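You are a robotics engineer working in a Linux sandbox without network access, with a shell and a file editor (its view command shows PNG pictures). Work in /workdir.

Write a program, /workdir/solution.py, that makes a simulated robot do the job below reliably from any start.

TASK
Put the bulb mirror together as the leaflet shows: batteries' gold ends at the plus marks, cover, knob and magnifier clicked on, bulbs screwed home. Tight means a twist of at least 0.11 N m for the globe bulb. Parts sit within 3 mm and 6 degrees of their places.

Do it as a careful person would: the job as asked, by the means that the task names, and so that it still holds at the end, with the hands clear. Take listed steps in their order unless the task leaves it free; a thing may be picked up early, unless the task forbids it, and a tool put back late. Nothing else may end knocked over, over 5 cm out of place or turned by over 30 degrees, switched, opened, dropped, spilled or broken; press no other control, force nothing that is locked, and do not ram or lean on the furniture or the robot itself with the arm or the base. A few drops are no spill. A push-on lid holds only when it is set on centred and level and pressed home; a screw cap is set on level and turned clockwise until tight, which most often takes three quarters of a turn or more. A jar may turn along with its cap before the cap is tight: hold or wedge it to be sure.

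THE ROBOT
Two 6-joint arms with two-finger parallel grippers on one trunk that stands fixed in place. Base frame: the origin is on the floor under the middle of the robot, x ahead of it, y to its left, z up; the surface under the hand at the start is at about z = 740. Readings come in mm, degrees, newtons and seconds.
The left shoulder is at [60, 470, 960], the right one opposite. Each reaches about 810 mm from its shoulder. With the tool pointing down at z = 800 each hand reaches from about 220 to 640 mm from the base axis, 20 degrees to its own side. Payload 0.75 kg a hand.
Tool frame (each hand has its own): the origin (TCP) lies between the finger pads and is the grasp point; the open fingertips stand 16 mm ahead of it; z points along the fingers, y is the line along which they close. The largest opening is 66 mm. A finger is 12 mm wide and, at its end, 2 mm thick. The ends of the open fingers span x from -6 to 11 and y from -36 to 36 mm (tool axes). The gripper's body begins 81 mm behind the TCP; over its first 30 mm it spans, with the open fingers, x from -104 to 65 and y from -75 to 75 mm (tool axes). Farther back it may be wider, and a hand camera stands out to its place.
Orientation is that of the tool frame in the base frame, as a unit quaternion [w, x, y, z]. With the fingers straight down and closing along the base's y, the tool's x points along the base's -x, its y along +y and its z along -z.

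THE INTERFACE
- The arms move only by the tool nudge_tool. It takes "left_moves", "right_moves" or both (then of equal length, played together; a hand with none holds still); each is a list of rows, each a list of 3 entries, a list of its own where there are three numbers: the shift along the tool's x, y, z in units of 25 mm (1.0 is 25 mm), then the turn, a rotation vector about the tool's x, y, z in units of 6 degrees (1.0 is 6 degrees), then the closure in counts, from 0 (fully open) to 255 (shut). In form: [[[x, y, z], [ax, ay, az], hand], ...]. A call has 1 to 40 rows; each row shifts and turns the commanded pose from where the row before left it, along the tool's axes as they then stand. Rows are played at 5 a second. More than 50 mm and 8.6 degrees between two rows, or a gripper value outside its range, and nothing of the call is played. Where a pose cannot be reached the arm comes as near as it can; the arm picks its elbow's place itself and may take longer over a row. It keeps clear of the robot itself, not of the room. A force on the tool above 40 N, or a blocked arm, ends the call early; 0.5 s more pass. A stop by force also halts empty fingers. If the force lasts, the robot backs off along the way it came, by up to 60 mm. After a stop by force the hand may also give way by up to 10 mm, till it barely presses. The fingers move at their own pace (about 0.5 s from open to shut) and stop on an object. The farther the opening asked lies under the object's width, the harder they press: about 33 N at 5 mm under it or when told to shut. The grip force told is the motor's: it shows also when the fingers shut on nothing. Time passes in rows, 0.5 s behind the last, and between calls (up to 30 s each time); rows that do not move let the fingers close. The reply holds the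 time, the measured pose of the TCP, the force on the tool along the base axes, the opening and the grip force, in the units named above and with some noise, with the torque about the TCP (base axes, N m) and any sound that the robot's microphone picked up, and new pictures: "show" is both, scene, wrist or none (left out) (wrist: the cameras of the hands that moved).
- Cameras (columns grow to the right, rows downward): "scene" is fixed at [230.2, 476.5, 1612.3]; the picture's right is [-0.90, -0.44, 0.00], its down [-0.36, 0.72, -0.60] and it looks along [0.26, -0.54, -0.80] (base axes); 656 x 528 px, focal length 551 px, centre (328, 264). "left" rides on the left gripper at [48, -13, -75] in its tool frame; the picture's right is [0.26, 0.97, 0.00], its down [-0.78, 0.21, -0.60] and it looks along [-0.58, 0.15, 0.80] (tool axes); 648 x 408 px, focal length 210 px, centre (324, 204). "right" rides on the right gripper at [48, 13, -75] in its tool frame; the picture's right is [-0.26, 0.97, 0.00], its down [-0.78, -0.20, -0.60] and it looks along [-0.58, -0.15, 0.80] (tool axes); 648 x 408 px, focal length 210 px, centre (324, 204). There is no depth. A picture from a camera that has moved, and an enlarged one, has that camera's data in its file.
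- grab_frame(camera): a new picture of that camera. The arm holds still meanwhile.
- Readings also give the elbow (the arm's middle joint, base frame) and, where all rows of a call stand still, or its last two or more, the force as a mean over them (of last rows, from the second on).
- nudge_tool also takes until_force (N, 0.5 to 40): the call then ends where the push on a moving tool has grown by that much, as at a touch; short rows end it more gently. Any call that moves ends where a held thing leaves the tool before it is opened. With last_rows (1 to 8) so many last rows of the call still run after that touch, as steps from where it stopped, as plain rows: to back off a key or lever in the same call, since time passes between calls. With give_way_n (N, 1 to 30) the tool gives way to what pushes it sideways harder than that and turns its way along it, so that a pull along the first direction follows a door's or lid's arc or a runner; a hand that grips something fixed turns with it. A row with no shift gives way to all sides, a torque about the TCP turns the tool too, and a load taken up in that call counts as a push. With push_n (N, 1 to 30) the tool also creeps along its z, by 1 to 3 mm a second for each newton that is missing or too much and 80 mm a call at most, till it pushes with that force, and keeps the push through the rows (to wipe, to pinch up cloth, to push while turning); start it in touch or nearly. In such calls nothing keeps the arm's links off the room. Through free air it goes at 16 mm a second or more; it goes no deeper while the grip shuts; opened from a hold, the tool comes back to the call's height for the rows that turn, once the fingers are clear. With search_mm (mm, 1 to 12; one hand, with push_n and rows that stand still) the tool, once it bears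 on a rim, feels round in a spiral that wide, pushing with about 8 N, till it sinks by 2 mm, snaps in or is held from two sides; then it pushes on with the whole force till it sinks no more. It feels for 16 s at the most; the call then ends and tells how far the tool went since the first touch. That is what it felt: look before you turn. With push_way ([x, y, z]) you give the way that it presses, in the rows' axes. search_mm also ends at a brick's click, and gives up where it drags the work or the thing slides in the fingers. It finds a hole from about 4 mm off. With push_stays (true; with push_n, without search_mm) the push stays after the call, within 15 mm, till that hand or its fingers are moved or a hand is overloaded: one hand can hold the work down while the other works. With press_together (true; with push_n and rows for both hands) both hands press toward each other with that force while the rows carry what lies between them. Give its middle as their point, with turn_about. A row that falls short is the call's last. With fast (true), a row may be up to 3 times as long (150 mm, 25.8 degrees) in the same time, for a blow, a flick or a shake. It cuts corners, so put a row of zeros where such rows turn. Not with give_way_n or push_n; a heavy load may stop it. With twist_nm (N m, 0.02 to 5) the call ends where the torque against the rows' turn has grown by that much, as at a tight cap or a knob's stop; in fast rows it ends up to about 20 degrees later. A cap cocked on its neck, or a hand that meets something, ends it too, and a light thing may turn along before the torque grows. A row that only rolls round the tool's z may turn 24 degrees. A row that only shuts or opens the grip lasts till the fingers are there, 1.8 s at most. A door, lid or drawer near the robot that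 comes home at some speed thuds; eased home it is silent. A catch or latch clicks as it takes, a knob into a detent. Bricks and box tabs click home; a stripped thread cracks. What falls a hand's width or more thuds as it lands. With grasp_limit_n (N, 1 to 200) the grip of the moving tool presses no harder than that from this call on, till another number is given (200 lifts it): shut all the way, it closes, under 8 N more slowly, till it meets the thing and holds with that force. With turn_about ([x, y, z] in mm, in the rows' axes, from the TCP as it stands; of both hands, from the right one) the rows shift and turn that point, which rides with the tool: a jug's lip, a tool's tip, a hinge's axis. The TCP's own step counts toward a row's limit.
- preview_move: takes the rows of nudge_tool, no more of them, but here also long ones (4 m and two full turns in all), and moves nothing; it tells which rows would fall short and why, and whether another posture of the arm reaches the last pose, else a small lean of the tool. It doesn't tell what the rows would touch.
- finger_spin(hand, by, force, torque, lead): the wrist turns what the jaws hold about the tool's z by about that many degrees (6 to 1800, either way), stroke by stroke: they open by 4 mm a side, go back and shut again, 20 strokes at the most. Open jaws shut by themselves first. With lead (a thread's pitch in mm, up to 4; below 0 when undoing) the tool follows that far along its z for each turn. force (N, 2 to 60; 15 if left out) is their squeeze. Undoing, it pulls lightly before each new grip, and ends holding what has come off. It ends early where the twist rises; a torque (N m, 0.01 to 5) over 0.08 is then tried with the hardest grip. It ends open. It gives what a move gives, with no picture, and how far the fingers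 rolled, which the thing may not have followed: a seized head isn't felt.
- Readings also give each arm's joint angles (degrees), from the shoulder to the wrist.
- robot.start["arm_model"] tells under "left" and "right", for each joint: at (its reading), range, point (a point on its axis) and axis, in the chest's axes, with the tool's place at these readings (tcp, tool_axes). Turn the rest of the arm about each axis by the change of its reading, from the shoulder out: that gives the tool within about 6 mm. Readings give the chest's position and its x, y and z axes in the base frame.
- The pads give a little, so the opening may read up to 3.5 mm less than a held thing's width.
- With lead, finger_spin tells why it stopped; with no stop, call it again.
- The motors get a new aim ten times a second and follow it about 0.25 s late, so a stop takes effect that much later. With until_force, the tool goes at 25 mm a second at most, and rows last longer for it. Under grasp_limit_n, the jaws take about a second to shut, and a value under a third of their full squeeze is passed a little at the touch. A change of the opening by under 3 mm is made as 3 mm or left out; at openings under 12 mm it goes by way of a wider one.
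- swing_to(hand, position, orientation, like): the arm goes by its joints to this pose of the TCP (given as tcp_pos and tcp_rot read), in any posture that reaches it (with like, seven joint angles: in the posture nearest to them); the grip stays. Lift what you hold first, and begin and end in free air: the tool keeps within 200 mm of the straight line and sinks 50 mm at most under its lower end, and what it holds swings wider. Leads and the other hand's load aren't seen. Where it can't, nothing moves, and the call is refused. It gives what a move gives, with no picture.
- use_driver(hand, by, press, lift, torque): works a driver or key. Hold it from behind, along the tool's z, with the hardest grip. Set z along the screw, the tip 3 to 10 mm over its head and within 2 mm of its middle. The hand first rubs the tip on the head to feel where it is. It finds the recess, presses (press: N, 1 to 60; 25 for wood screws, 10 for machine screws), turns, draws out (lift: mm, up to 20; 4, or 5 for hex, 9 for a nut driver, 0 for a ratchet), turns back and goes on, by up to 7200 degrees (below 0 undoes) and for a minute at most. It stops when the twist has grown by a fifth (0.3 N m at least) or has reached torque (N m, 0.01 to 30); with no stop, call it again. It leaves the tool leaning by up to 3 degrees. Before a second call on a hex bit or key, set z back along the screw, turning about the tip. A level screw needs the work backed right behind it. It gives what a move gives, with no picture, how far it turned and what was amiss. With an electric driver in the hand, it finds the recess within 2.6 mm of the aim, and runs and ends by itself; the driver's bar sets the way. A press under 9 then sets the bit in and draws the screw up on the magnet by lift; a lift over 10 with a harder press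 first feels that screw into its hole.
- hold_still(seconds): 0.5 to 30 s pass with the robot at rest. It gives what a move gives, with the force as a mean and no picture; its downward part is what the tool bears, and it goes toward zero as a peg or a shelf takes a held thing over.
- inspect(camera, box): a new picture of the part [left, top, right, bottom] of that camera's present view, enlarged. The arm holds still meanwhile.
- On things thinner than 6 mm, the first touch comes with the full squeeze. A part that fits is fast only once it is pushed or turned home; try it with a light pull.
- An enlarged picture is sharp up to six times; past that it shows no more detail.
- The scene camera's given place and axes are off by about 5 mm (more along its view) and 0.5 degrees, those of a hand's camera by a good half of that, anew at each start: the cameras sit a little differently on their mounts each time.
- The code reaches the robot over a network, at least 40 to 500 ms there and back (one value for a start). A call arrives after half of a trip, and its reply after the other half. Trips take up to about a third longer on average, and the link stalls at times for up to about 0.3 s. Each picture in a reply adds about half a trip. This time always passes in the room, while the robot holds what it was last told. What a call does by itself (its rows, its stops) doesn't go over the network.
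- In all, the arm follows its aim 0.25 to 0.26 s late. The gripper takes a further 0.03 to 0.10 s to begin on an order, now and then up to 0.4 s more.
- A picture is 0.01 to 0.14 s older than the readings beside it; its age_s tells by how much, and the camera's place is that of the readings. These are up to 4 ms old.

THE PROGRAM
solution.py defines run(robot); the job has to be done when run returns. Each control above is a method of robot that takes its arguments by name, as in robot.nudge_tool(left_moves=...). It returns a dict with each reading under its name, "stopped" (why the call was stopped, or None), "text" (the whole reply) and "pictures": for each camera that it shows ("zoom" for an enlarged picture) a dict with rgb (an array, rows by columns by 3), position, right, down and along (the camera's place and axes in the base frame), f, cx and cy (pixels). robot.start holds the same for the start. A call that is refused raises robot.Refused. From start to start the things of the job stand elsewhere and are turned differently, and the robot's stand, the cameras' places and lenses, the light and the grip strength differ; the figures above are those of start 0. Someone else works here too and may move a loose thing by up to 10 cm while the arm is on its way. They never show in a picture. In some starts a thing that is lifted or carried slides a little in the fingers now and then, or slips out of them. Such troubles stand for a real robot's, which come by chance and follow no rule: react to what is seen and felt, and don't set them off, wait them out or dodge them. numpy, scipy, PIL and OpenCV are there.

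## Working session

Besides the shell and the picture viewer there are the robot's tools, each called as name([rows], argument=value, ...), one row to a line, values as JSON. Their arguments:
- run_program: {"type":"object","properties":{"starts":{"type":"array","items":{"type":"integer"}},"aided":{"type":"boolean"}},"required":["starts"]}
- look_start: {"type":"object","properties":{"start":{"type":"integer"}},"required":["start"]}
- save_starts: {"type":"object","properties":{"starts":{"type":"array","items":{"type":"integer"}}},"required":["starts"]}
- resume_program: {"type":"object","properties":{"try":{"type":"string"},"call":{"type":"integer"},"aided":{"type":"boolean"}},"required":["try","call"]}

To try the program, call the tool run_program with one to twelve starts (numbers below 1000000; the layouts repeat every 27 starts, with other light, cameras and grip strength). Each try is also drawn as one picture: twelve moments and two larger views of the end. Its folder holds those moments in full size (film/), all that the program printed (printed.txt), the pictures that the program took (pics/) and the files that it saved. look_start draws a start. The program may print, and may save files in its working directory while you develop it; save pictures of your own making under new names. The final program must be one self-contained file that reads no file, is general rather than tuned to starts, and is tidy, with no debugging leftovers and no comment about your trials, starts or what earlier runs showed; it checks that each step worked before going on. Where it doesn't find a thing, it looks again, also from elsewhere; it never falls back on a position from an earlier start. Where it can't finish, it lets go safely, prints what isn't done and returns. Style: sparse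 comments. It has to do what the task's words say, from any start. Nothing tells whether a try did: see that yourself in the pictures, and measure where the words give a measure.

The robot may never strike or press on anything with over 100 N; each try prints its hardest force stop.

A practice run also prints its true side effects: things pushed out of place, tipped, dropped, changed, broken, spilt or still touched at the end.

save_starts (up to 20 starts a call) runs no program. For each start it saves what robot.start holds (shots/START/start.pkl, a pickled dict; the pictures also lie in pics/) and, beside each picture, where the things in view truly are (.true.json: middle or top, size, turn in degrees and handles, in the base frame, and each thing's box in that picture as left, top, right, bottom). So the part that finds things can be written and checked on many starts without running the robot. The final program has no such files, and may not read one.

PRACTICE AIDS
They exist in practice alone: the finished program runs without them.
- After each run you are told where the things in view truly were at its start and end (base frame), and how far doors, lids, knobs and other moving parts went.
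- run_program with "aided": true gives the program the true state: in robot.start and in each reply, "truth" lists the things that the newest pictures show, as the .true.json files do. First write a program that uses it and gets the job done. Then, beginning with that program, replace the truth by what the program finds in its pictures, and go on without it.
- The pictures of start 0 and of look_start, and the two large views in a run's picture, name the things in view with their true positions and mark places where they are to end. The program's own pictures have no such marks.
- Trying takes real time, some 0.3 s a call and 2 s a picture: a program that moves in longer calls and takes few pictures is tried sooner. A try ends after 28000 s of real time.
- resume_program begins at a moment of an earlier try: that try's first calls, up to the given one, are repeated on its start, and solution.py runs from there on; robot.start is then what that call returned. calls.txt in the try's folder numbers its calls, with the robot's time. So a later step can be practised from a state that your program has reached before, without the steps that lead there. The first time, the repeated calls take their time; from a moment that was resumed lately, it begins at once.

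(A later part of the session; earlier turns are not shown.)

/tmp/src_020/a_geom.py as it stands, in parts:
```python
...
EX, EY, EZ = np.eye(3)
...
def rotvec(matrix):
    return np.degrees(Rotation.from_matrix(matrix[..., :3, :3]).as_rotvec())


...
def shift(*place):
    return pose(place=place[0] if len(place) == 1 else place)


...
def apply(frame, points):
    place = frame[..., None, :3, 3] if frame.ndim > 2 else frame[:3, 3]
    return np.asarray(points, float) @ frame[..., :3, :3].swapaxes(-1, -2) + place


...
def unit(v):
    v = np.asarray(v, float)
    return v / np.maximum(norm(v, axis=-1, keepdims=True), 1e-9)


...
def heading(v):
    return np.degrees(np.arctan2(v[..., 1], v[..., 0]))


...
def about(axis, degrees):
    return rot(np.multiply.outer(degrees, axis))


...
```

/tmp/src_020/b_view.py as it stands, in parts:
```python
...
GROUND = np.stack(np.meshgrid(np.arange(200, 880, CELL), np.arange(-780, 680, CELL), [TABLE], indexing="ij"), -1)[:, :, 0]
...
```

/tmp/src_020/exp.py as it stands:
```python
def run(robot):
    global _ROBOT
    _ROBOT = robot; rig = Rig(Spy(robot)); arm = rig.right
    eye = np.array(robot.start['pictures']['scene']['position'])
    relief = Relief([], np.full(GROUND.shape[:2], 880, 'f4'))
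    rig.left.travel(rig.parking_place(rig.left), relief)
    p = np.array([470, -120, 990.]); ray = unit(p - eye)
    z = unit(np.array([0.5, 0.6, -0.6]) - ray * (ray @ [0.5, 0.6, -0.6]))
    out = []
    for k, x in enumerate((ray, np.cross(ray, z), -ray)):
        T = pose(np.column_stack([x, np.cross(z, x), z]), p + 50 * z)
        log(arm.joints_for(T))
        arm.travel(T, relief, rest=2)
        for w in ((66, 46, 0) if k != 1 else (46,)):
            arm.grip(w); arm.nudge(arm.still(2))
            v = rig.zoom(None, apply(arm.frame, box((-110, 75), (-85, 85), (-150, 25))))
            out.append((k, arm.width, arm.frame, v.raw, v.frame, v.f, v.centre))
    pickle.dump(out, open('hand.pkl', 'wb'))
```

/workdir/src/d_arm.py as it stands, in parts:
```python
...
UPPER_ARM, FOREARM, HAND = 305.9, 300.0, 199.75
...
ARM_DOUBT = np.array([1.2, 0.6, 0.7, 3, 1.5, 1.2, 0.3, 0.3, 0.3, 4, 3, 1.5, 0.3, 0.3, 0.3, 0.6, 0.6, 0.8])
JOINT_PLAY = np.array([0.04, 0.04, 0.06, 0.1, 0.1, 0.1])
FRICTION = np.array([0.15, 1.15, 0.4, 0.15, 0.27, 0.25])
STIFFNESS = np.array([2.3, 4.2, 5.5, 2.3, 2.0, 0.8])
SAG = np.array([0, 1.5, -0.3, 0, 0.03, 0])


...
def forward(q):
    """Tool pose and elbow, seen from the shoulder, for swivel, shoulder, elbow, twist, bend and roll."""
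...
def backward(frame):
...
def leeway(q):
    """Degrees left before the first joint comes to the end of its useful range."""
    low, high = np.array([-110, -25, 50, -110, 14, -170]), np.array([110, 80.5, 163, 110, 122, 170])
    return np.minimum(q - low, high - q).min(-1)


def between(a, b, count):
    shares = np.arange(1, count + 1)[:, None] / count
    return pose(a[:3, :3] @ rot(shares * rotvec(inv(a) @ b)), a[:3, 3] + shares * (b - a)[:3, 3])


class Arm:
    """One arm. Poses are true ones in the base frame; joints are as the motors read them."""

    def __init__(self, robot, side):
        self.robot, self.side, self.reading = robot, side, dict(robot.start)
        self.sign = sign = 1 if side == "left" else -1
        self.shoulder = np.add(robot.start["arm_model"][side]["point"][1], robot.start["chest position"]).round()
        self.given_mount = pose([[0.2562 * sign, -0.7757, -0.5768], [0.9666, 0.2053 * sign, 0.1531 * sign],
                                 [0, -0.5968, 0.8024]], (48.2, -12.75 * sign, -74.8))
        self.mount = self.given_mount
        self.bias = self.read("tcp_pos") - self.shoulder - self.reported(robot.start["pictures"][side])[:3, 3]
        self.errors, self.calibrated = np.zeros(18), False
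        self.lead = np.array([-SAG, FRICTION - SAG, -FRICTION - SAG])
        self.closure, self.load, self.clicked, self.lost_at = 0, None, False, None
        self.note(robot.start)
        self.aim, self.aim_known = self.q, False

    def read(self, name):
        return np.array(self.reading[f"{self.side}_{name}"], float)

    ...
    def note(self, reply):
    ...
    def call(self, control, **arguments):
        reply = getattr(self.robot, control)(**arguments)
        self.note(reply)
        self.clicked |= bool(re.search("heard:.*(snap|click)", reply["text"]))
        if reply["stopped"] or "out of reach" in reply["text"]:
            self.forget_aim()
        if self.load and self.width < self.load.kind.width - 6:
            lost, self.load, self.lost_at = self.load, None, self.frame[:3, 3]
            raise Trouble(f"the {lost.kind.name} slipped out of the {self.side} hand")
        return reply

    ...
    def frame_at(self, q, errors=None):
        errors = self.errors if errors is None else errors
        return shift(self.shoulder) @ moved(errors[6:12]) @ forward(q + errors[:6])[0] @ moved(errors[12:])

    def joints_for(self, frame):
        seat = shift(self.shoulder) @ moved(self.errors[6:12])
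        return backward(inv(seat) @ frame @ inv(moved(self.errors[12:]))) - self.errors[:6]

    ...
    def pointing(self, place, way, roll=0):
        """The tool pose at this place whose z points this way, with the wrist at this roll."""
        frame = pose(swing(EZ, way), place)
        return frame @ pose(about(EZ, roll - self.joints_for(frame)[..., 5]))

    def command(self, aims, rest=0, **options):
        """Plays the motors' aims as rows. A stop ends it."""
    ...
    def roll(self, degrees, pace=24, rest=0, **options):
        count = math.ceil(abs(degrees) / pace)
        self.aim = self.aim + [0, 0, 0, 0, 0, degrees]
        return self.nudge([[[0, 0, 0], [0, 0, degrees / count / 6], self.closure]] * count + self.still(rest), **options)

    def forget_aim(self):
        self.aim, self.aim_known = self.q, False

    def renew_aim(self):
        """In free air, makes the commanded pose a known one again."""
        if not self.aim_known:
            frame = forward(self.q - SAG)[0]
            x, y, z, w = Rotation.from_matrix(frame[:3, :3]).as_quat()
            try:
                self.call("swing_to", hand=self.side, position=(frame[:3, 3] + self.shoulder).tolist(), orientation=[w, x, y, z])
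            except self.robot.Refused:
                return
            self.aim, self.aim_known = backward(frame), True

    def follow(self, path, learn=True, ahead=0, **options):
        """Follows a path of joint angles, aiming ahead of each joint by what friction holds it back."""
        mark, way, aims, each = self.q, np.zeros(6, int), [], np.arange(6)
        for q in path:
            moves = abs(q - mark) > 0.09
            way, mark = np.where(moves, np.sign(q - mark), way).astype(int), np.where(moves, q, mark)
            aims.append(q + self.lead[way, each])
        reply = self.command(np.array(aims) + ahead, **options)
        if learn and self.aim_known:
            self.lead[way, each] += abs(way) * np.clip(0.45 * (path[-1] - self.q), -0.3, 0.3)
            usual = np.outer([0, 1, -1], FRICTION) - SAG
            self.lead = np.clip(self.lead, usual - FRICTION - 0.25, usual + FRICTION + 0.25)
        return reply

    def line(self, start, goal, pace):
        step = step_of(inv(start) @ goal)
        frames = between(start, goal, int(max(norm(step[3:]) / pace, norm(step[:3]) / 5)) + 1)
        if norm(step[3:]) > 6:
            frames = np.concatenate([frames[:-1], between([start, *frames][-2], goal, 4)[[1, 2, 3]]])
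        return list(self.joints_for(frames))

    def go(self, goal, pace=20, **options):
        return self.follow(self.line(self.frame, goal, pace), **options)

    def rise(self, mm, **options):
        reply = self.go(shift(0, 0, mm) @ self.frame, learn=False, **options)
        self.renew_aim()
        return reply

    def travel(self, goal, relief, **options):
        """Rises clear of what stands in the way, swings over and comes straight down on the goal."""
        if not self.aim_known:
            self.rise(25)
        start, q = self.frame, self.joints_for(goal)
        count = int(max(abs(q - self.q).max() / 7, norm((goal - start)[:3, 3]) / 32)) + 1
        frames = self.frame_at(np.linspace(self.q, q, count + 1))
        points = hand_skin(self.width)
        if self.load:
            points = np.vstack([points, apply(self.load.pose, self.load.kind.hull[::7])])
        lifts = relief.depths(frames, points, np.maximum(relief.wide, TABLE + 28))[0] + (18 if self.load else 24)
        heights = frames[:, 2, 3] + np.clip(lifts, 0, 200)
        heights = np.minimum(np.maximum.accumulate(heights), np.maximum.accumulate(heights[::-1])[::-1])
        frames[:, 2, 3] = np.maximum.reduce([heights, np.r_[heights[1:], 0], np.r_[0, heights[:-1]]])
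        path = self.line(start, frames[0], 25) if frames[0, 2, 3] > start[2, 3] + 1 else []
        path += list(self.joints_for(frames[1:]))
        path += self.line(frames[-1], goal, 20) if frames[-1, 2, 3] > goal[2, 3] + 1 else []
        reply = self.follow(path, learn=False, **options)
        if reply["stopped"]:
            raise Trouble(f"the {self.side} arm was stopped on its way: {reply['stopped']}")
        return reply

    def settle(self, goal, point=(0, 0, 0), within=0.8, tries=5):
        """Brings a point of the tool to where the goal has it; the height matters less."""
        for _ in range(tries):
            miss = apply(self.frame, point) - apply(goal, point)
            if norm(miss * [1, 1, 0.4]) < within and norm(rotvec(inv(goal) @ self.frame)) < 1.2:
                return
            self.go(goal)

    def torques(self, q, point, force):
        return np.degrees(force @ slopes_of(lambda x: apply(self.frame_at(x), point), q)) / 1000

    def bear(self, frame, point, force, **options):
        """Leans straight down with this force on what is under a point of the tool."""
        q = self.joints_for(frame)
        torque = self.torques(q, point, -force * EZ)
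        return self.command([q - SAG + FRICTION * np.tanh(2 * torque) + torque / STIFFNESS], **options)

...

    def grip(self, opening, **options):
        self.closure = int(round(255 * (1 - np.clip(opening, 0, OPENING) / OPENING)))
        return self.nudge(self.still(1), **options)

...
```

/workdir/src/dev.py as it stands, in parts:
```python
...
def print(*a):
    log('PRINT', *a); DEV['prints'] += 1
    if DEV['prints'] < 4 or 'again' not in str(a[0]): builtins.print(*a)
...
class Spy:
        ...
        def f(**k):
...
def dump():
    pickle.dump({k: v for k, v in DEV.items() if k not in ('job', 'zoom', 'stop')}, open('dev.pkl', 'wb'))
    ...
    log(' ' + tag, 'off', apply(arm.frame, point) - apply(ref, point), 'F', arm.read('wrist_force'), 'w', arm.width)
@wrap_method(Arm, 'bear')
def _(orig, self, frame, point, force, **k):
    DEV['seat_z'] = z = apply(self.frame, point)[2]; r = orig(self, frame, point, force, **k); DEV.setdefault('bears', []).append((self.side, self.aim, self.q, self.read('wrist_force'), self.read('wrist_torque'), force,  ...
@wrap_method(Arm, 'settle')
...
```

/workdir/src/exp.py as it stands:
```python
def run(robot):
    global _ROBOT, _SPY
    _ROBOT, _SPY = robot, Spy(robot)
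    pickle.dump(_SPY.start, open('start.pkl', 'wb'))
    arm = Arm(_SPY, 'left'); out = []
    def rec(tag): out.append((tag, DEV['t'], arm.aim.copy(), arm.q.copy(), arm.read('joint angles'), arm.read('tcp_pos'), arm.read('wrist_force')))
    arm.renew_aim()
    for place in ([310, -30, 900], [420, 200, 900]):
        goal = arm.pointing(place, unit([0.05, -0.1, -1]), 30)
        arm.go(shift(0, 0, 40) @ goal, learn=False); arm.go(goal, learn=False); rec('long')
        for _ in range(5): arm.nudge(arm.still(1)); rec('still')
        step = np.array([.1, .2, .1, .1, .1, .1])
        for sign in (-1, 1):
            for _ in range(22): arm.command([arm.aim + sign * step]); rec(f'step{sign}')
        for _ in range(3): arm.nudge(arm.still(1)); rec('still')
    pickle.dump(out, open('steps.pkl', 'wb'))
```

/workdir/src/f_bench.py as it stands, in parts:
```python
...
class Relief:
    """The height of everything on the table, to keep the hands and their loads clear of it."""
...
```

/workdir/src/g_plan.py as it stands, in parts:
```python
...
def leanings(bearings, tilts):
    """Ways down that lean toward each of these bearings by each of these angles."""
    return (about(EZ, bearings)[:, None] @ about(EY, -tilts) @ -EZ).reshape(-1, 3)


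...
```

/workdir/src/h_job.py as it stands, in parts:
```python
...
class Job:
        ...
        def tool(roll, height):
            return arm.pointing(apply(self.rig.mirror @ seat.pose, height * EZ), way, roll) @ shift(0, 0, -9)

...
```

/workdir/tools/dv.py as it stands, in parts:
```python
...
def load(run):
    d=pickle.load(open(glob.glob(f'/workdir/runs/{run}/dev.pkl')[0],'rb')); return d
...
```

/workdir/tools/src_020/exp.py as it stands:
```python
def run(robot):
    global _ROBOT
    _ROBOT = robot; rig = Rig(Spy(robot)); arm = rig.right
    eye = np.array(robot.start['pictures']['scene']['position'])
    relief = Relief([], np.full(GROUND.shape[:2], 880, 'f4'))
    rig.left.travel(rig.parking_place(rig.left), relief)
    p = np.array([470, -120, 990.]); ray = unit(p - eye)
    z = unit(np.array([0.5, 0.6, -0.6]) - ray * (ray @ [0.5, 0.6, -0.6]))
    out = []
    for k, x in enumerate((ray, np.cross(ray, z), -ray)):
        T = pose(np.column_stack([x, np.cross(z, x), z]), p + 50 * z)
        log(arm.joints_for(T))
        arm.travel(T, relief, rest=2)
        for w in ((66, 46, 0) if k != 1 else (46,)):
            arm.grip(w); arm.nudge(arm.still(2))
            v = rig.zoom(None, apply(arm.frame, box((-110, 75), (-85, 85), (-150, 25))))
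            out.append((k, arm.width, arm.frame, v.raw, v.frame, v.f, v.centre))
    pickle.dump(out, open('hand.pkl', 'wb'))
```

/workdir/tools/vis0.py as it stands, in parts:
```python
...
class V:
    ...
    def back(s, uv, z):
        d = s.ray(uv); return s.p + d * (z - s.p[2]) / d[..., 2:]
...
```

View /tmp/a.png

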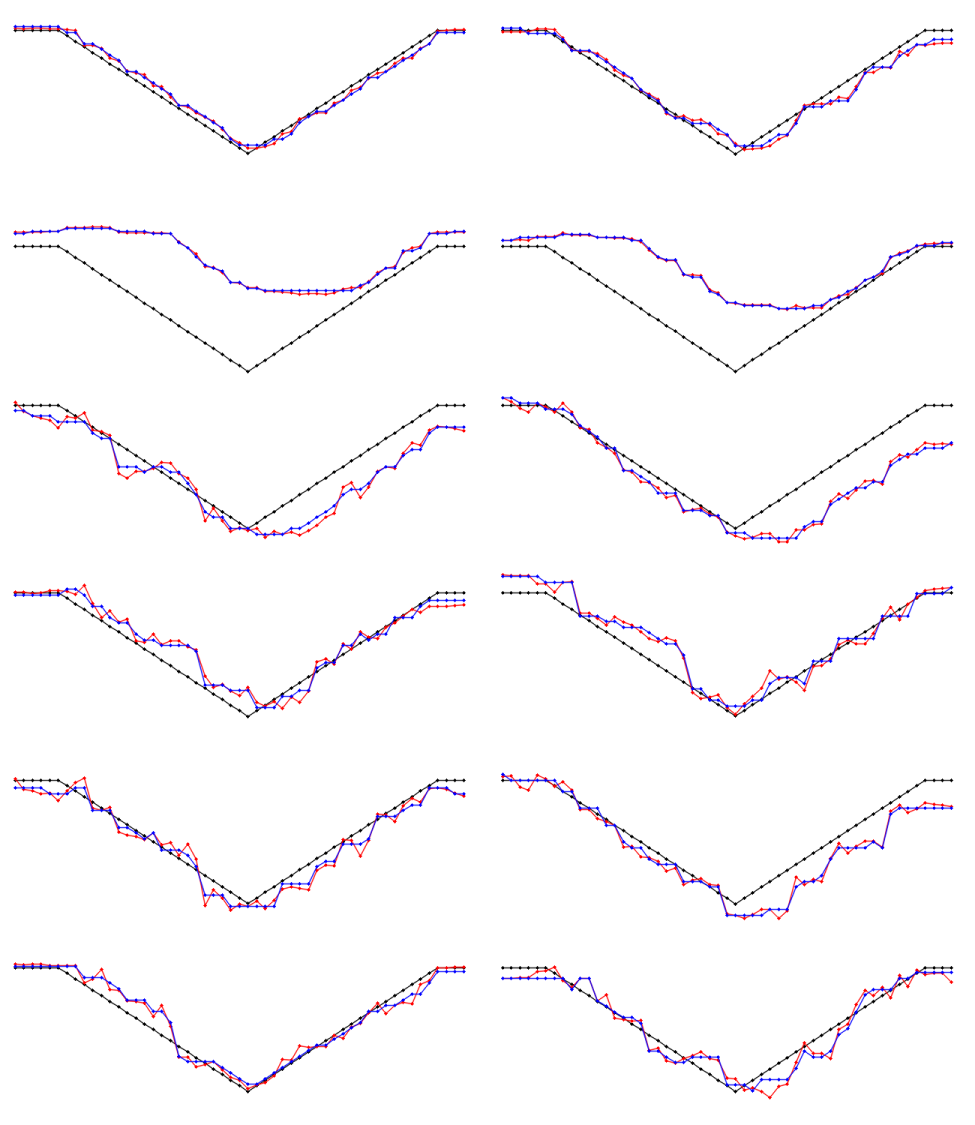

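```bash
cd /workdir && cat > /tmp/j4.py <<'EOF'
exec(open('/workdir/tools/dv.py').read())
O=pickle.load(open('/workdir/runs/023_start1/steps.pkl','rb'))
for half in(0,1):
    o=O[half*53:half*53+53]; aim=np.array([e[2] for e in o]); q=np.array([e[3] for e in o]); ja=np.array([e[4] for e in o])
    A=forward(aim)[0]; Q=forward(q)[0]
    R=about(EZ,-aim[0,0])
    d=(Q-A)[:,:3,3]@R.T
    r=rotvec(Q@inv(A))@R.T
    for i in range(0,53): 
        if half==0 or i>40: print(i,o[i][0][:6],'pos(rad,tan,z)',d[i].round(1),'rot',r[i].round(1),ja[i,2])
EOF
python /tmp/j4.py | sed 's/  */ /g' | cut -c1-80 | paste - - | column -t -s$'\t'
```

```text
bash: column: command not found
```

```bash
cd /workdir && python /tmp/j4.py | sed 's/  */ /g; s/pos(rad,tan,z)//; s/\[ /[/g' | head -53 | cut -c1-70 | paste - - 
```

```text
0 long  [-0.4 0.3 -4.4] rot [0. 0.5 -0. ] 0.0	1 still  [-0.4 0.3 -5.3] rot [0. 0.4 -0. ] 0.0
2 still  [-0.7 0.3 -5.8] rot [-0. 0.5 -0. ] 0.0	3 still  [-0.7 0.3 -6. ] rot [-0. 0.5 -0. ] 0.0
4 still  [-0.9 0.3 -6.4] rot [0. 0.5 -0. ] 0.0	5 still  [-1. 0.3 -7.1] rot [0. 0.5 -0. ] 0.0
6 step-1  [-1. 1.4 -8.8] rot [0.1 0.9 -0. ] 0.0	7 step-1  [-1.7 2.5 -10.4] rot [0.2 1.2 -0.1] 0.0
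8 step-1  [-1.8 1.7 -11.5] rot [0.4 1.4 -0.1] 0.0	9 step-1  [-1.3 1.9 -14.5] rot [0.2 1.4 -0.1] 0.0
10 step-1  [-1.5 1.9 -16.2] rot [0.1 1.6 -0.3] 0.0	11 step-1  [-1.9 2. -17.7] rot [0.3 1.9 -0.1] 0.0
12 step-1  [-3.4 2. -21.3] rot [0.2 2.2 -0.2] 0.0	13 step-1  [-3.5 1.8 -22.7] rot [0.4 2.4 -0.2] 0.0
14 step-1  [-3. 1.5 -23.6] rot [0.1 2.4 -0.2] 0.0	15 step-1  [-2.9 2.4 -24.9] rot [0.2 2.6 -0.2] 0.0
16 step-1  [-3.1 2.4 -26.3] rot [0.4 2.8 -0.2] 0.0	17 step-1  [-2. 2.9 -27.1] rot [0.4 2.7 -0.4] 0.0
18 step-1  [-2.2 2.5 -28.3] rot [0.5 2.9 -0.2] 0.0	19 step-1  [-2. 2.5 -27.8] rot [0.6 2.8 0.2] 0.0
20 step-1  [-2.8 3.1 -27.9] rot [0.6 3.1 0.1] 0.0	21 step-1  [-2.6 3.3 -28.1] rot [0.6 3. 0.2] 0.0
22 step-1  [-1.8 2.2 -28. ] rot [0.3 2.5 0.2] 0.0	23 step-1  [-1.8 2.2 -28. ] rot [0.2 2.7 0. ] 0.0
24 step-1  [-2.1 2.3 -28.9] rot [0.4 2.8 0. ] 0.0	25 step-1  [-1.9 1.6 -28. ] rot [0.3 2.7 0. ] 0.0
26 step-1  [-2. 1.8 -28.9] rot [0.4 2.9 -0. ] 0.0	27 step-1  [-1.9 2.7 -28.9] rot [0.6 2.9 -0. ] 0.0
28 step1  [-2.1 0.5 -27.3] rot [0.2 2.8 -0. ] 0.0	29 step1  [-2.3 -0.7 -25.5] rot [0.1 2.5 -0. ] 0.0
30 step1  [-2.3 -1.2 -23.4] rot [0. 2.3 -0.1] 0.0	31 step1  [-3.1 -1.2 -22.1] rot [-0.2 2.3 -0.2] 0.0
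32 step1  [-3.1 -1.4 -20.3] rot [-0.1 2.1 -0.1] 0.0	33 step1  [-3.1 -0.8 -18.7] rot [-0.3 1.9 -0.1] 0.0
34 step1  [-2.6 -1.2 -16.8] rot [-0.2 1.6 -0.1] 0.0	35 step1  [-3.3 -0. -15.1] rot [0.2 1.7 -0.1] 0.0
36 step1  [-2.9 -1.2 -12.7] rot [0.1 1.4 -0.1] 0.0	37 step1  [-2.6 -1.2 -11.3] rot [-0.1 1.1 -0.1] 0.0
38 step1  [-2.2 -0.8 -8.8] rot [0.2 1.1 -0. ] 0.0	39 step1  [-1.8 -0.7 -7.3] rot [0. 0.8 -0. ] 0.0
40 step1  [-1.9 -0.5 -7.4] rot [0.2 0.6 -0.1] 0.0	41 step1  [-2.2 -0.5 -6.9] rot [0. 0.7 -0. ] 0.0
42 step1  [-2.8 -1. -7.2] rot [-0.1 1. -0.1] 0.0	43 step1  [-2.5 -1.5 -6.8] rot [-0. 0.9 0.1] 0.0
44 step1  [-2.1 -1. -6. ] rot [-0.1 0.7 0.1] 0.0	45 step1  [-2.4 -1. -8.3] rot [-0. 1. 0.1] 0.0
46 step1  [-2.1 -1.9 -7.3] rot [-0. 0.9 0.1] 0.0	47 step1  [-1.9 -1.8 -6.5] rot [-0.2 0.7 -0. ] 0.0
48 step1  [-2. -1.9 -8.1] rot [-0.2 0.9 0. ] 0.0	49 step1  [-1.6 -1. -6.7] rot [-0.3 0.7 0. ] 0.0
50 still  [-1.6 -0.9 -6.8] rot [-0.2 0.7 0. ] 0.0	51 still  [-1.6 -0.7 -7. ] rot [-0.2 0.7 0. ] 0.0
52 still  [-1.5 -0.7 -7.2] rot [-0.2 0.7 0. ] 0.0	
```

```bash
cd /workdir && cat > /tmp/j5.py <<'EOF'
exec(open('/workdir/tools/dv.py').read())
S=pickle.load(open('/workdir/tools/joints.pkl','rb'))
R=[]
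for run,L in S.items():
    for e in L:
        if e['name']!='nudge_tool' or len(e['traj'])<4 or e['act'] not in('FETCH','INSERT','PRESS_HOME','SCREW_HOME','SURVEY','CALIBRATE'): continue
        if 'twist_nm' in e['k'] or norm(e['F'])>6: continue
        t=e['traj']; d=np.diff(t,axis=0); rest=0
        while rest<len(d) and abs(d[-1-rest]).max()<1e-4: rest+=1
        way=np.zeros(6)
        for j in range(6):
            x=t[:,j]; k=len(x)-1; F=[.5,3.2,1,.8,.8,.8][j]
            far=np.nonzero(abs(x-x[-1])>F)[0]
            if len(far):
                seg=x[far[-1]:]; s=np.sign(x[-1]-seg[0])
                if (s*(x[-1]-seg)).min()>-0.02: way[j]=s
        T,el=forward(e['q']); wrist=T[:3,3]-HAND*T[:3,2]
        R.append((run+e['side'][0],rest,way,e['q']-t[-1],norm(wrist[:2]),norm(el[:2]),(T[:3,3]-wrist)[:2]@unit(wrist[:2]),abs(d[-1-rest]),e['w'],e['g']))
way=np.array([r[2] for r in R]); lag=np.array([r[3] for r in R]); rw,re_,rh=(np.array([r[k] for r in R]) for k in(4,5,6)); rest=np.array([r[1] for r in R]); v=np.array([r[7] for r in R]); run=np.array([r[0] for r in R])
print(len(R))
for j in range(6):
  for nm,s0 in(('rest',rest>=2),('norest',rest==0)):
    s=(way[:,j]!=0)&s0&(abs(lag[:,j])<5)
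    X=np.column_stack([np.ones(len(R)),(rw-480)/100,rh/100,-way[:,j],-way[:,j]*(rw-480)/100])[s]
    c=np.linalg.lstsq(X,lag[s,j],rcond=None)[0]; res=lag[s,j]-X@c
    print(j,nm,s.sum(),'c',c,'sd %.2f'%res.std(),'between runs %.2f'%np.std([res[run[s]==k].mean() for k in set(run[s])]))
    if j in(1,2) and nm=='rest':
        print('   ',[(k[-4:],round(float(res[(run[s]==k)&(way[s,j]>0)].mean()),2),round(float(res[(run[s]==k)&(way[s,j]<0)].mean()),2)) for k in sorted(set(run[s]))[:12]])
EOF
python /tmp/j5.py 2>&1 | grep -v Warn
```

```text
Traceback (most recent call last):
  File "/tmp/j5.py", line 18, in <module>
    R.append((run+e['side'][0],rest,way,e['q']-t[-1],norm(wrist[:2]),norm(el[:2]),(T[:3,3]-wrist)[:2]@unit(wrist[:2]),abs(d[-1-rest]),e['w'],e['g']))
                                                                                                                          ~^^^^^^^^^
IndexError: index -4 is out of bounds for axis 0 with size 3
```

```bash
cd /workdir && sed -i 's/        way=np.zeros(6)/        if rest==len(d): continue\n        way=np.zeros(6)/' /tmp/j5.py; python /tmp/j5.py 2>&1 | grep -v Warn
```

```text
  print('   ',[(k[-4:],round(float(res[(run[s]==k)&(way[s,j]>0)].mean()),2),round(float(res[(run[s]==k)&(way[s,j]<0)].mean()),2)) for k in sorted(set(run[s]))[:12]])
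  ret = ret.dtype.type(ret / rcount)
1719
0 rest 610 c [-0.01 -0.   -0.03  0.13 -0.02] sd 0.15 between runs 0.06
0 norest 319 c [-0.06 -0.05 -0.06  0.12 -0.  ] sd 0.26 between runs 0.18
1 rest 634 c [1.44 0.32 0.03 1.16 0.1 ] sd 0.29 between runs 0.09
    [('rt0l', 0.07, -0.16), ('rt0r', -0.02, -0.15), ('t10l', -0.0, 0.19), ('t10r', -0.12, -0.22), ('t11l', -0.01, 0.22), ('t11r', -0.03, 0.19), ('t12l', -0.11, -0.21), ('t12r', -0.01, 0.16), ('rt2l', -0.08, -0.07), ('rt2r', 0.02, nan), ('rt5l', 0.08, -0.06), ('rt5r', -0.07, nan)]
1 norest 525 c [1.49 0.32 0.03 1.23 0.16] sd 0.24 between runs 0.11
2 rest 660 c [-0.32  0.03 -0.03  0.3  -0.11] sd 0.47 between runs 0.19
    [('rt0l', -0.08, 0.1), ('rt0r', 0.18, 0.01), ('t10l', 0.05, -0.17), ('t10r', 0.29, 0.25), ('t11l', 0.03, 0.38), ('t11r', -0.04, 0.19), ('t12l', -0.17, -0.04), ('t12r', 0.03, -0.0), ('rt2l', -0.44, -0.21), ('rt2r', -0.05, 0.42), ('rt5l', -0.2, -0.07), ('rt5r', -0.06, -0.33)]
2 norest 549 c [-0.25 -0.07 -0.16  0.32  0.04] sd 0.38 between runs 0.20
3 rest 541 c [ 0.04  0.01  0.01  0.16 -0.04] sd 0.33 between runs 0.12
3 norest 380 c [ 0.09  0.05 -0.08  0.2   0.04] sd 0.45 between runs 0.17
4 rest 744 c [ 0.04  0.03  0.06  0.2  -0.04] sd 0.37 between runs 0.17
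4 norest 688 c [ 0.08  0.02  0.04  0.18 -0.02] sd 0.38 between runs 0.22
5 rest 595 c [ 0.   -0.01 -0.03  0.16 -0.01] sd 0.34 between runs 0.11
5 norest 645 c [ 0.18  0.02 -0.16  0.29  0.04] sd 0.50 between runs 0.25
```

```bash
cd /workdir && mkdir -p tools/src_022 && cp src/[a-w]_*.py src/dev.py tools/src_022/
python - <<'EOF'
s=open('src/d_arm.py').read()
def rep(a,b):
    global s
    assert s.count(a)==1,a
    s=s.replace(a,b)
rep('''FRICTION = np.array([0.15, 1.15, 0.4, 0.15, 0.27, 0.25])
''','''FRICTION = np.array([0.13, 1.15, 0.27, 0.14, 0.14, 0.12])
''')
rep('''SAG = np.array([0, 1.5, -0.3, 0, 0.03, 0])
''','')
rep('''def between(a, b, count):''','''def sag(q):
    """How far the arm's weight draws each joint off its aim."""
    reach = UPPER_ARM * math.sin(math.radians(q[1])) + FOREARM * math.sin(math.radians(q[2] - q[1]))
    return np.array([0, reach / 330, -0.3, 0, 0, 0])


def between(a, b, count):''')
rep('''        self.lead = np.array([-SAG, FRICTION - SAG, -FRICTION - SAG])
''','''        self.trim = np.zeros(6)
''')
rep('''        self.aim, self.aim_known = self.q, False

    def read(self''','''        self.forget_aim()

    def read(self''')
rep('''        self.aim = self.aim + [0, 0, 0, 0, 0, degrees]
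''','''        self.aim, self.wish = np.add([self.aim, self.wish], [0, 0, 0, 0, 0, degrees])
''')
rep('''    def forget_aim(self):
        self.aim, self.aim_known = self.q, False
''','''    def start_from(self, q):
        self.wish, self.mark, self.way = q, q + self.trim, np.zeros(6)

    def forget_aim(self):
        self.aim, self.aim_known = self.q, False
        self.start_from(self.q)
''')
rep("frame = forward(self.q - SAG)[0]","frame = forward(self.q - sag(self.q))[0]")
rep('''            self.aim, self.aim_known = backward(frame), True
''','''            self.aim, self.aim_known = backward(frame), True
            self.start_from(self.q)
''')
a=s.index("    def follow(self"); b=s.index("    def line(self")
s=s[:a]+'''    def follow(self, path, ahead=0, **options):
        """Follows a path of joint angles, aiming ahead of each joint by what friction holds it back."""
        aims, self.wish = [], path[-1]
        for q in path + self.trim:
            moves = abs(q - self.mark) > FRICTION / 4
            self.way, self.mark = np.where(moves, np.sign(q - self.mark), self.way), np.where(moves, q, self.mark)
            aims.append(q - sag(q) + FRICTION * self.way)
        return self.command(np.array(aims) + ahead, **options)

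'''+s[b:]
rep("return self.follow(self.line(self.frame, goal, pace), **options)","return self.follow(self.line(self.frame_at(self.wish), goal, pace), **options)")
rep("reply = self.go(shift(0, 0, mm) @ self.frame, learn=False, **options)","reply = self.go(shift(0, 0, mm) @ self.frame, **options)")
rep('''        reply = self.follow(path, learn=False, **options)
        if reply["stopped"]:''','''        self.trim = np.zeros(6)
        reply = self.follow(path, **options)
        if reply["stopped"]:''')
a=s.index("    def settle(self"); b=s.index("    def torques(self")
s=s[:a]+'''    def miss(self, goal, point):
        return apply(self.frame, point) - apply(goal, point)

    def settle(self, goal, point=(0, 0, 0), within=0.8, tries=5):
        """Brings a point of the tool to where the goal has it; the height matters less."""
        for _ in range(tries):
            self.go(goal)
            miss = self.miss(goal, point)
            if norm(miss * [1, 1, 0.3]) < within:
                return
            self.trim += self.joints_for(shift(-np.clip(GAIN * miss, -2, 2)) @ goal) - self.joints_for(goal)

    def lower(self, goal, point=(0, 0, 0)):
        """Comes straight down in short stages, to the goal or till the tool is held up."""
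        top = (self.frame_at(self.wish) - goal)[2, 3]
        for height in np.linspace(top, 0, math.ceil(top / 3.5) + 1)[1:]:
            if self.go(shift(0, 0, height) @ goal)["stopped"] or self.miss(goal, point)[2] > height + 3:
                return

'''+s[b:]
a=s.index("    def bear(self"); b=s.index("    def grip(self")
s=s[:a]+'''    def bear(self, goal, point, force, aside=0, **options):
        """Leans down with this force, and maybe aside, on what holds a point of the tool up over its goal."""
        q = self.joints_for(shift(0, 0, self.miss(goal, point)[2]) @ goal)
        torque = self.torques(q, point, aside - force * EZ)
        self.start_from(q)
        return self.follow([q], FRICTION * np.tanh(2 * torque) + torque / STIFFNESS, **options)

    def relax(self):
        self.start_from(self.q)
        self.follow([self.q])

'''+s[b:]
s=s.replace("JOINT_PLAY =","GAIN = 0.7\nJOINT_PLAY =")
open('src/d_arm.py','w').write(s)
EOF
grep -n "learn=\|SAG\|\.lead" src/[a-w]_*.py
(sed -e 's/^class Arm:/class OldArm:/' -e 's/FRICTION/OLDF/g' tools/src_022/d_arm.py | sed -n '/^OLDF/p;/^SAG/p;/^class OldArm/,$p'; cat <<'EOF'

def run(robot):
    global _ROBOT, _SPY, GAIN
    _ROBOT, _SPY = robot, Spy(robot)
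    out = []; rng = np.random.default_rng(int(abs(robot.start['left_tcp_pos'][0]) * 10))
    relief = Relief([], np.full(GROUND.shape[:2], 760, 'f4'))
    other = Arm(_SPY, 'right'); other.travel(other.pointing([250, -520, 1000], -EZ), relief)
    goals = []
    arm = Arm(_SPY, 'left')
    while len(goals) < 14:
        b = rng.uniform(-65, -25); r = rng.uniform(380, 640); tilt = max(0, (r - 540) / 3) + rng.uniform(0, 18)
        g = arm.pointing(arm.shoulder * [1, 1, 0] + [r * math.cos(math.radians(b)), r * math.sin(math.radians(b)), 850], leanings(np.array([b + rng.uniform(-40, 40)]), np.array([tilt]))[0], rng.uniform(-120, 120))
        if leeway(arm.joints_for(g)) > 8 and arm.joints_for(g)[2] < 140 and g[1, 3] < 260: goals.append(g)
    for variant in ('old', 'new', 'new.5'):
        reading = arm.reading
        arm = (OldArm if variant == 'old' else Arm)(_SPY, 'left'); arm.note(reading); arm.forget_aim(); arm.renew_aim()
        GAIN = .5 if variant == 'new.5' else .75
        for k, g in enumerate(goals):
            point = np.array([0, 0, 12.]) if k % 2 else np.array([25, 0, 42.])
            arm.travel(shift(0, 0, 25) @ g @ shift(0, 0, -55), relief, rest=2)
            rows = []; call = arm.call
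            def spy(*a, **kw):
                r = call(*a, **kw); rows.append(apply(arm.frame, point) - apply(g, point)); return r
            arm.call = spy
            arm.travel(shift(0, 0, 17) @ g, relief); arm.settle(shift(0, 0, 12) @ g, point); n = len(rows)
            if variant == 'old': arm.go(g, pace=4, learn=False)
            else: arm.lower(g, point)
            del arm.call
            out.append((variant, k, n, np.array(rows), arm.q, heading(g[:3, 3] - arm.shoulder)))
    pickle.dump(out, open('steps.pkl', 'wb'))
EOF
) > src/exp.py; sed -i "s/^@wrap_method(Arm, 'bear')/@wrap_method(Arm, 'bear')/; s/def _(orig, self, frame, point, force, \*\*k):/def _(orig, self, frame, point, force, *a, **k):/; s/r = orig(self, frame, point, force, \*\*k)/r = orig(self, frame, point, force, *a, **k)/" src/dev.py; ./build.sh exp
```

```text
src/h_job.py:173:        arm.go(shift(0, 0, 5) @ grasp, learn=False)
src/h_job.py:198:        arm.follow(path, learn=False, ahead=ahead)
src/h_job.py:214:        arm.go(tools[0], pace=5, learn=False)
src/h_job.py:215:        arm.go(tools[-1], pace=4, learn=False)
src/h_job.py:267:        arm.go(tool, pace=4, learn=False)
src/h_job.py:299:        arm.go(goal, pace=4, learn=False)
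src/h_job.py:346:            arm.go(tool, pace=4, learn=False)
```

run_program(starts=[1,2])

```text
start 1: the program ran to its end; ended at 613 s after 324 calls; force stops 0; side effects: none; picture: runs/024_start1/film.png
truly, at the start (base frame, mm): bulb mirror middle [523.0, -117.0, 762.0], turned -88.0 degrees; battery middle [341.0, 103.0, 747.0], turned 105.0 degrees; battery middle [488.0, 329.0, 747.0], turned -24.0 degrees; battery cover middle [441.0, 201.0, 756.0], turned -88.0 degrees; dimmer knob middle [463.0, -359.0, 753.0], turned -36.0 degrees; round magnifier middle [436.0, -557.0, 750.0], turned -30.0 degrees; globe bulb middle [754.0, 319.0, 755.0], turned -142.0 degrees; globe bulb middle [608.0, 217.0, 765.0], turned 13.0 degrees; globe bulb middle [577.0, 60.0, 755.0], turned -92.0 degrees; globe bulb middle [508.0, -345.0, 760.0], turned -154.0 degrees; globe bulb middle [477.0, -421.0, 760.0], turned -144.0 degrees; globe bulb middle [647.0, -609.0, 755.0], turned 68.0 degrees; battery tray middle [536.0, 204.0, 749.0], turned -88.0 degrees; bulb tray middle [501.0, -413.0, 749.0], turned -90.0 degrees
truly, at the end (base frame, mm): bulb mirror middle [523.0, -117.0, 762.0], turned -88.0 degrees; battery middle [341.0, 103.0, 747.0], turned 105.0 degrees; battery middle [488.0, 329.0, 747.0], turned -24.0 degrees; battery cover middle [441.0, 201.0, 756.0], turned -88.0 degrees; dimmer knob middle [463.0, -359.0, 753.0], turned -36.0 degrees; round magnifier middle [436.0, -557.0, 750.0], turned -30.0 degrees; globe bulb middle [754.0, 319.0, 755.0], turned -142.0 degrees; globe bulb middle [608.0, 217.0, 765.0], turned 13.0 degrees; globe bulb middle [577.0, 60.0, 755.0], turned -92.0 degrees; globe bulb middle [508.0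, -345.0, 760.0], turned -154.0 degrees; globe bulb middle [477.0, -421.0, 760.0], turned -144.0 degrees; globe bulb middle [647.0, -609.0, 755.0], turned 68.0 degrees; battery tray middle [536.0, 204.0, 749.0], turned -88.0 degrees; bulb tray middle [501.0, -413.0, 749.0], turned -90.0 degrees; wash tub middle [690.0, 520.0, 785.0], turned -90.0 degrees; blue pyjama top middle [693.0, 529.0, 776.0], its own corners (two of the hem, then the upper outer ends) [[614.0, 525.0, 745.0], [686.0, 533.0, 745.0], [742.0, 431.0, 745.0], [638.0, 606.0, 745.0]], the middle of its top edge [777.0, 506.0, 749.0], 20% lying open

start 2: the program ran to its end; ended at 462 s after 319 calls; force stops 0; side effects: none; picture: runs/024_start2/film.png
truly, at the start (base frame, mm): bulb mirror middle [525.0, -100.0, 762.0], turned -90.0 degrees; battery middle [454.0, 293.0, 752.0], turned -149.0 degrees; battery middle [354.0, 176.0, 747.0], turned -40.0 degrees; battery cover middle [434.0, 189.0, 756.0], turned -86.0 degrees; dimmer knob middle [417.0, -286.0, 748.0], turned 78.0 degrees; round magnifier middle [422.0, -472.0, 755.0], turned 9.0 degrees; globe bulb middle [651.0, 305.0, 761.0], turned 41.0 degrees; globe bulb middle [556.0, 265.0, 760.0], turned -75.0 degrees; globe bulb middle [540.0, 90.0, 755.0], turned -74.0 degrees; globe bulb middle [473.0, -357.0, 760.0], turned -98.0 degrees; globe bulb middle [586.0, -420.0, 760.0], turned -82.0 degrees; globe bulb middle [555.0, -488.0, 775.0], turned -90.0 degrees; bulb tray middle [510.0, -423.0, 749.0], turned -90.0 degrees; battery tray middle [531.0, 223.0, 749.0], turned -90.0 degrees
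truly, at the end (base frame, mm): bulb mirror middle [525.0, -100.0, 762.0], turned -90.0 degrees; battery middle [454.0, 293.0, 752.0], turned -149.0 degrees; battery middle [354.0, 176.0, 747.0], turned -40.0 degrees; battery cover middle [434.0, 189.0, 756.0], turned -86.0 degrees; dimmer knob middle [417.0, -286.0, 748.0], turned 78.0 degrees; round magnifier middle [422.0, -472.0, 755.0], turned 9.0 degrees; globe bulb middle [651.0, 305.0, 761.0], turned 41.0 degrees; globe bulb middle [556.0, 265.0, 760.0], turned -75.0 degrees; globe bulb middle [540.0, 90.0, 755.0], turned -74.0 degrees; globe bulb middle [473.0, -357.0, 760.0], turned -98.0 degrees; globe bulb middle [586.0, -420.0, 760.0], turned -82.0 degrees; globe bulb middle [555.0, -488.0, 775.0], turned -90.0 degrees; battery tray middle [531.0, 223.0, 749.0], turned -90.0 degrees; bulb tray middle [510.0, -423.0, 749.0], turned -90.0 degrees
```

```bash
cd /workdir && cat > /tmp/j6.py <<'EOF'
exec(open('/workdir/tools/dv.py').read())
O=sum([pickle.load(open(f,'rb')) for f in glob.glob(f'/workdir/runs/{sys.argv[1]}_start*/steps.pkl')],[])
for v in dict.fromkeys(o[0] for o in O):
    o=[x for x in O if x[0]==v]
    def rt(x,i): return about(EZ,-x[5])@x[3][i]
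    print(v,len(o),'settle calls %.1f'%np.mean([x[2]-1 for x in o]),'lower calls %.1f'%np.mean([len(x[3])-x[2] for x in o]))
    for nm,f,z in(('travel',lambda x:0,17),('first',lambda x:min(1,x[2]-1),12),('settled',lambda x:x[2]-1,12),('next',lambda x:x[2],9 if v!='old' else 0),('end',lambda x:-1,0)):
        m=np.array([rt(x,f(x)) for x in o])-[0,0,z]
        print('  ',nm,'mean',m.mean(0),'sd',m.std(0),'lateral pct50/90/max',np.percentile(norm(m[:,:2],axis=1),[50,90,100]))
EOF
python /tmp/j6.py 024
```

```text
old 28 settle calls 2.6 lower calls 1.0
   travel mean [-0.11  0.06  0.07] sd [0.61 1.16 1.51] lateral pct50/90/max [1.06 1.95 3.  ]
   first mean [-0.02  0.03  0.12] sd [0.64 0.76 1.14] lateral pct50/90/max [0.86 1.43 2.01]
   settled mean [-0.02  0.02 -0.14] sd [0.39 0.32 0.81] lateral pct50/90/max [0.46 0.69 0.76]
   next mean [-0.24 -0.03 -0.21] sd [0.63 0.45 1.31] lateral pct50/90/max [0.55 1.46 1.55]
   end mean [-0.24 -0.03 -0.21] sd [0.63 0.45 1.31] lateral pct50/90/max [0.55 1.46 1.55]
new 28 settle calls 2.5 lower calls 3.7
   travel mean [0.38 0.03 0.28] sd [0.75 0.5  0.83] lateral pct50/90/max [0.84 1.3  2.43]
   first mean [0.28 0.02 0.28] sd [0.79 0.57 0.78] lateral pct50/90/max [0.93 1.35 2.02]
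   settled mean [ 0.05 -0.12 -0.29] sd [0.38 0.41 0.98] lateral pct50/90/max [0.5  0.68 1.51]
   next mean [0.36 0.03 0.49] sd [0.81 0.51 1.22] lateral pct50/90/max [0.75 1.63 2.28]
   end mean [ 0.32 -0.04  1.65] sd [0.99 0.65 3.28] lateral pct50/90/max [1.05 1.7  2.98]
new.5 28 settle calls 2.8 lower calls 3.9
   travel mean [ 0.64 -0.3   0.04] sd [0.61 0.87 0.73] lateral pct50/90/max [1.15 1.82 2.49]
   first mean [ 0.75 -0.36  0.17] sd [0.58 0.81 0.83] lateral pct50/90/max [1.14 1.77 2.43]
   settled mean [ 0.   -0.01 -0.53] sd [0.43 0.44 1.06] lateral pct50/90/max [0.5  0.79 1.6 ]
   next mean [0.41 0.09 0.31] sd [0.6  0.55 0.93] lateral pct50/90/max [0.77 1.39 2.03]
   end mean [0.48 0.01 0.82] sd [0.8  0.72 2.26] lateral pct50/90/max [0.81 1.83 2.24]
```

```bash
cd /workdir && cat > /tmp/j7.py <<'EOF'
exec(open('/workdir/tools/dv.py').read())
O=sum([pickle.load(open(f,'rb')) for f in glob.glob(f'/workdir/runs/{sys.argv[1]}_start*/steps.pkl')],[])
for x in [o for o in O if o[0]==sys.argv[2]][:16]:
    m=x[3]@about(EZ,-x[5]).T
    print('e%.0f'%x[4][2],x[1]%2,' '.join(('| ' if i==x[2] else '')+'(%.1f %.1f %.1f)'%tuple(r) for i,r in enumerate(m)))
EOF
python /tmp/j7.py 024 new
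```

```text
e112 0 (-0.0 -0.3 18.4) (0.3 -0.3 12.5) | (0.2 -0.3 10.0) (0.1 -0.4 6.5) (0.1 -0.4 4.1) (-0.2 -0.6 1.1)
e118 1 (0.5 0.8 17.5) (1.0 0.7 12.8) (-0.6 0.1 10.8) | (-1.1 -0.2 9.0) (-0.8 -0.6 6.3) (-0.6 -0.6 2.6) (-0.9 -0.6 -0.2)
e106 0 (0.4 0.0 17.7) (0.3 0.6 12.3) | (0.3 0.6 9.3) (1.1 0.8 6.6) (0.9 0.9 3.7) (0.2 0.8 0.7)
e101 1 (0.7 0.4 17.1) (0.5 0.7 12.1) (-1.0 0.5 9.6) (-0.7 0.5 11.9) (-0.6 0.4 12.1) | (0.7 -0.4 11.0) (1.1 -0.9 8.4) (1.0 -1.0 6.0)
e117 0 (0.6 -0.2 17.9) (-0.4 -0.4 13.5) | (-0.4 -0.6 9.6) (0.2 -0.6 7.3) (0.1 -0.7 4.0) (-0.4 -0.7 0.6)
e84 1 (0.2 0.3 16.2) (-1.1 0.2 11.5) (-1.4 -0.0 10.2) (0.5 0.1 10.9) | (1.5 -0.1 10.2) (1.6 -0.1 7.1) (1.6 -0.1 5.4) (1.6 -0.3 2.2)
e113 0 (-0.3 -1.0 17.2) (0.1 -1.0 12.4) (-1.2 -0.6 9.9) (-2.0 0.3 9.6) (0.3 0.9 13.0) (0.5 0.4 11.8) | (-0.4 0.2 8.4) (0.4 0.2 7.3) (1.3 -0.0 6.2)
e89 1 (-0.3 -0.1 17.1) (0.2 -0.5 11.4) | (-0.1 -0.7 8.8) (-0.8 -0.5 5.7) (-0.5 -0.7 2.9) (-0.4 -0.8 0.0)
e109 0 (0.4 -0.4 17.0) (-0.6 -0.7 12.0) (-0.2 -0.0 11.3) | (-0.4 0.9 8.5) (0.2 1.1 6.1) (-0.0 1.1 3.0) (-2.7 1.2 -1.8)
e70 1 (-0.5 0.6 16.1) (-0.4 0.3 10.4) | (-0.9 0.5 7.7) (-0.9 0.4 5.2) (-0.6 0.5 2.2) (-1.7 0.6 -1.1)
e96 0 (-0.3 0.1 17.4) (-0.4 0.1 12.1) | (0.1 -0.1 8.6) (-0.0 0.4 6.1) (-0.0 0.2 3.1) (-0.1 0.0 0.0)
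e80 1 (-0.8 -0.2 16.6) (-0.6 0.5 11.7) (-1.4 0.1 10.5) (-1.3 -1.2 10.6) (0.1 -0.2 11.4) | (1.9 1.3 11.7) (1.4 1.1 7.8) (1.4 1.2 4.7) (1.5 1.5 1.3)
e96 0 (-1.1 0.9 17.4) (-1.0 0.8 12.8) (-1.0 -1.2 11.3) (-0.8 -0.8 11.4) (0.2 -0.1 11.1) | (0.5 0.2 9.1) (1.4 0.2 6.5) (1.8 -0.1 3.2) (1.1 0.5 0.6)
e118 1 (-1.0 -0.9 17.2) (-1.0 -1.1 12.7) (-1.4 -0.1 9.9) (-0.9 -0.1 10.7) (0.3 -0.1 12.6) | (1.1 1.1 11.3) (0.8 1.2 9.1)
e121 0 (-0.1 -0.3 18.0) (-0.6 -0.2 13.3) | (-0.8 -0.4 8.9) (-0.8 -0.6 4.8) (0.2 -0.6 3.0) (0.6 -0.5 1.4)
e127 1 (0.4 0.9 17.6) (-0.3 1.2 11.9) (-1.1 0.6 9.8) (-0.5 -0.7 11.0) (-0.2 -0.9 11.5) (0.0 -0.9 12.2) | (1.7 0.1 11.9) (1.4 -0.1 9.0) (1.0 -0.3 6.6)
```

```bash
cd /workdir && python - <<'EOF'
s=open('src/d_arm.py').read()
a=s.index("    def settle(self"); b=s.index("    def torques(self")
s=s[:a]+'''    def settle(self, goal, point=(0, 0, 0), stages=1):
        """Comes straight down on the goal in like stages, each of which makes up for the last one's miss at a point of the tool."""
        for n in reversed(range(stages)):
            frame = shift(0, 0, n * STAGE) @ goal
            if self.go(frame)["stopped"]:
                return
            change = np.clip(-GAIN * self.miss(frame, point), -1.5, 1.5)
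            self.trim += self.joints_for(shift(change) @ frame) - self.joints_for(frame)

    def lower(self, goal, point=(0, 0, 0)):
        """Goes on down in such stages, to the goal or till the tool is held up."""
        top = (self.frame_at(self.wish) - goal)[2, 3]
        for height in np.linspace(top, 0, max(round(top / STAGE), 1) + 1)[1:]:
            if self.go(shift(0, 0, height) @ goal)["stopped"] or self.miss(goal, point)[2] > height + 3:
                return

'''+s[b:]
s=s.replace("GAIN = 0.7\n","GAIN, STAGE = 0.5, 3.5\n")
open('src/d_arm.py','w').write(s)
s=open('src/exp.py').read()
s=s[s.index('def run(robot)'):]
s=s.replace("for variant in ('old', 'new', 'new.5'):","for variant in ('new.4', 'new.65'):").replace("(OldArm if variant == 'old' else Arm)","Arm").replace("GAIN = .5 if variant == 'new.5' else .75","GAIN = float(variant[3:])")
s=s.replace("arm.travel(shift(0, 0, 17) @ g, relief); arm.settle(shift(0, 0, 12) @ g, point)","arm.travel(shift(0, 0, 26) @ g, relief); arm.settle(shift(0, 0, 12) @ g, point, 4)").replace("len(goals) < 14","len(goals) < 26").replace("rng.uniform(380, 640)","rng.uniform(420, 680)")
open('src/exp.py','w').write(s)
EOF
./build.sh exp
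```

```text
(no output)
```

run_program(starts=[1])

```text
start 1: the program ran to its end; ended at 850 s after 475 calls; force stops 0; side effects: none; picture: runs/025_start1/film.png
truly, at the start (base frame, mm): bulb mirror middle [523.0, -117.0, 762.0], turned -88.0 degrees; battery middle [341.0, 103.0, 747.0], turned 105.0 degrees; battery middle [488.0, 329.0, 747.0], turned -24.0 degrees; battery cover middle [441.0, 201.0, 756.0], turned -88.0 degrees; dimmer knob middle [463.0, -359.0, 753.0], turned -36.0 degrees; round magnifier middle [436.0, -557.0, 750.0], turned -30.0 degrees; globe bulb middle [754.0, 319.0, 755.0], turned -142.0 degrees; globe bulb middle [608.0, 217.0, 765.0], turned 13.0 degrees; globe bulb middle [577.0, 60.0, 755.0], turned -92.0 degrees; globe bulb middle [508.0, -345.0, 760.0], turned -154.0 degrees; globe bulb middle [477.0, -421.0, 760.0], turned -144.0 degrees; globe bulb middle [647.0, -609.0, 755.0], turned 68.0 degrees; battery tray middle [536.0, 204.0, 749.0], turned -88.0 degrees; bulb tray middle [501.0, -413.0, 749.0], turned -90.0 degrees
truly, at the end (base frame, mm): bulb mirror middle [523.0, -117.0, 762.0], turned -88.0 degrees; battery middle [341.0, 103.0, 747.0], turned 105.0 degrees; battery middle [488.0, 329.0, 747.0], turned -24.0 degrees; battery cover middle [441.0, 201.0, 756.0], turned -88.0 degrees; dimmer knob middle [463.0, -359.0, 753.0], turned -36.0 degrees; round magnifier middle [436.0, -557.0, 750.0], turned -30.0 degrees; globe bulb middle [754.0, 319.0, 755.0], turned -142.0 degrees; globe bulb middle [608.0, 217.0, 765.0], turned 13.0 degrees; globe bulb middle [577.0, 60.0, 755.0], turned -92.0 degrees; globe bulb middle [508.0, -345.0, 760.0], turned -154.0 degrees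; globe bulb middle [477.0, -421.0, 760.0], turned -144.0 degrees; globe bulb middle [647.0, -609.0, 755.0], turned 68.0 degrees; battery tray middle [536.0, 204.0, 749.0], turned -88.0 degrees; bulb tray middle [501.0, -413.0, 749.0], turned -90.0 degrees
```

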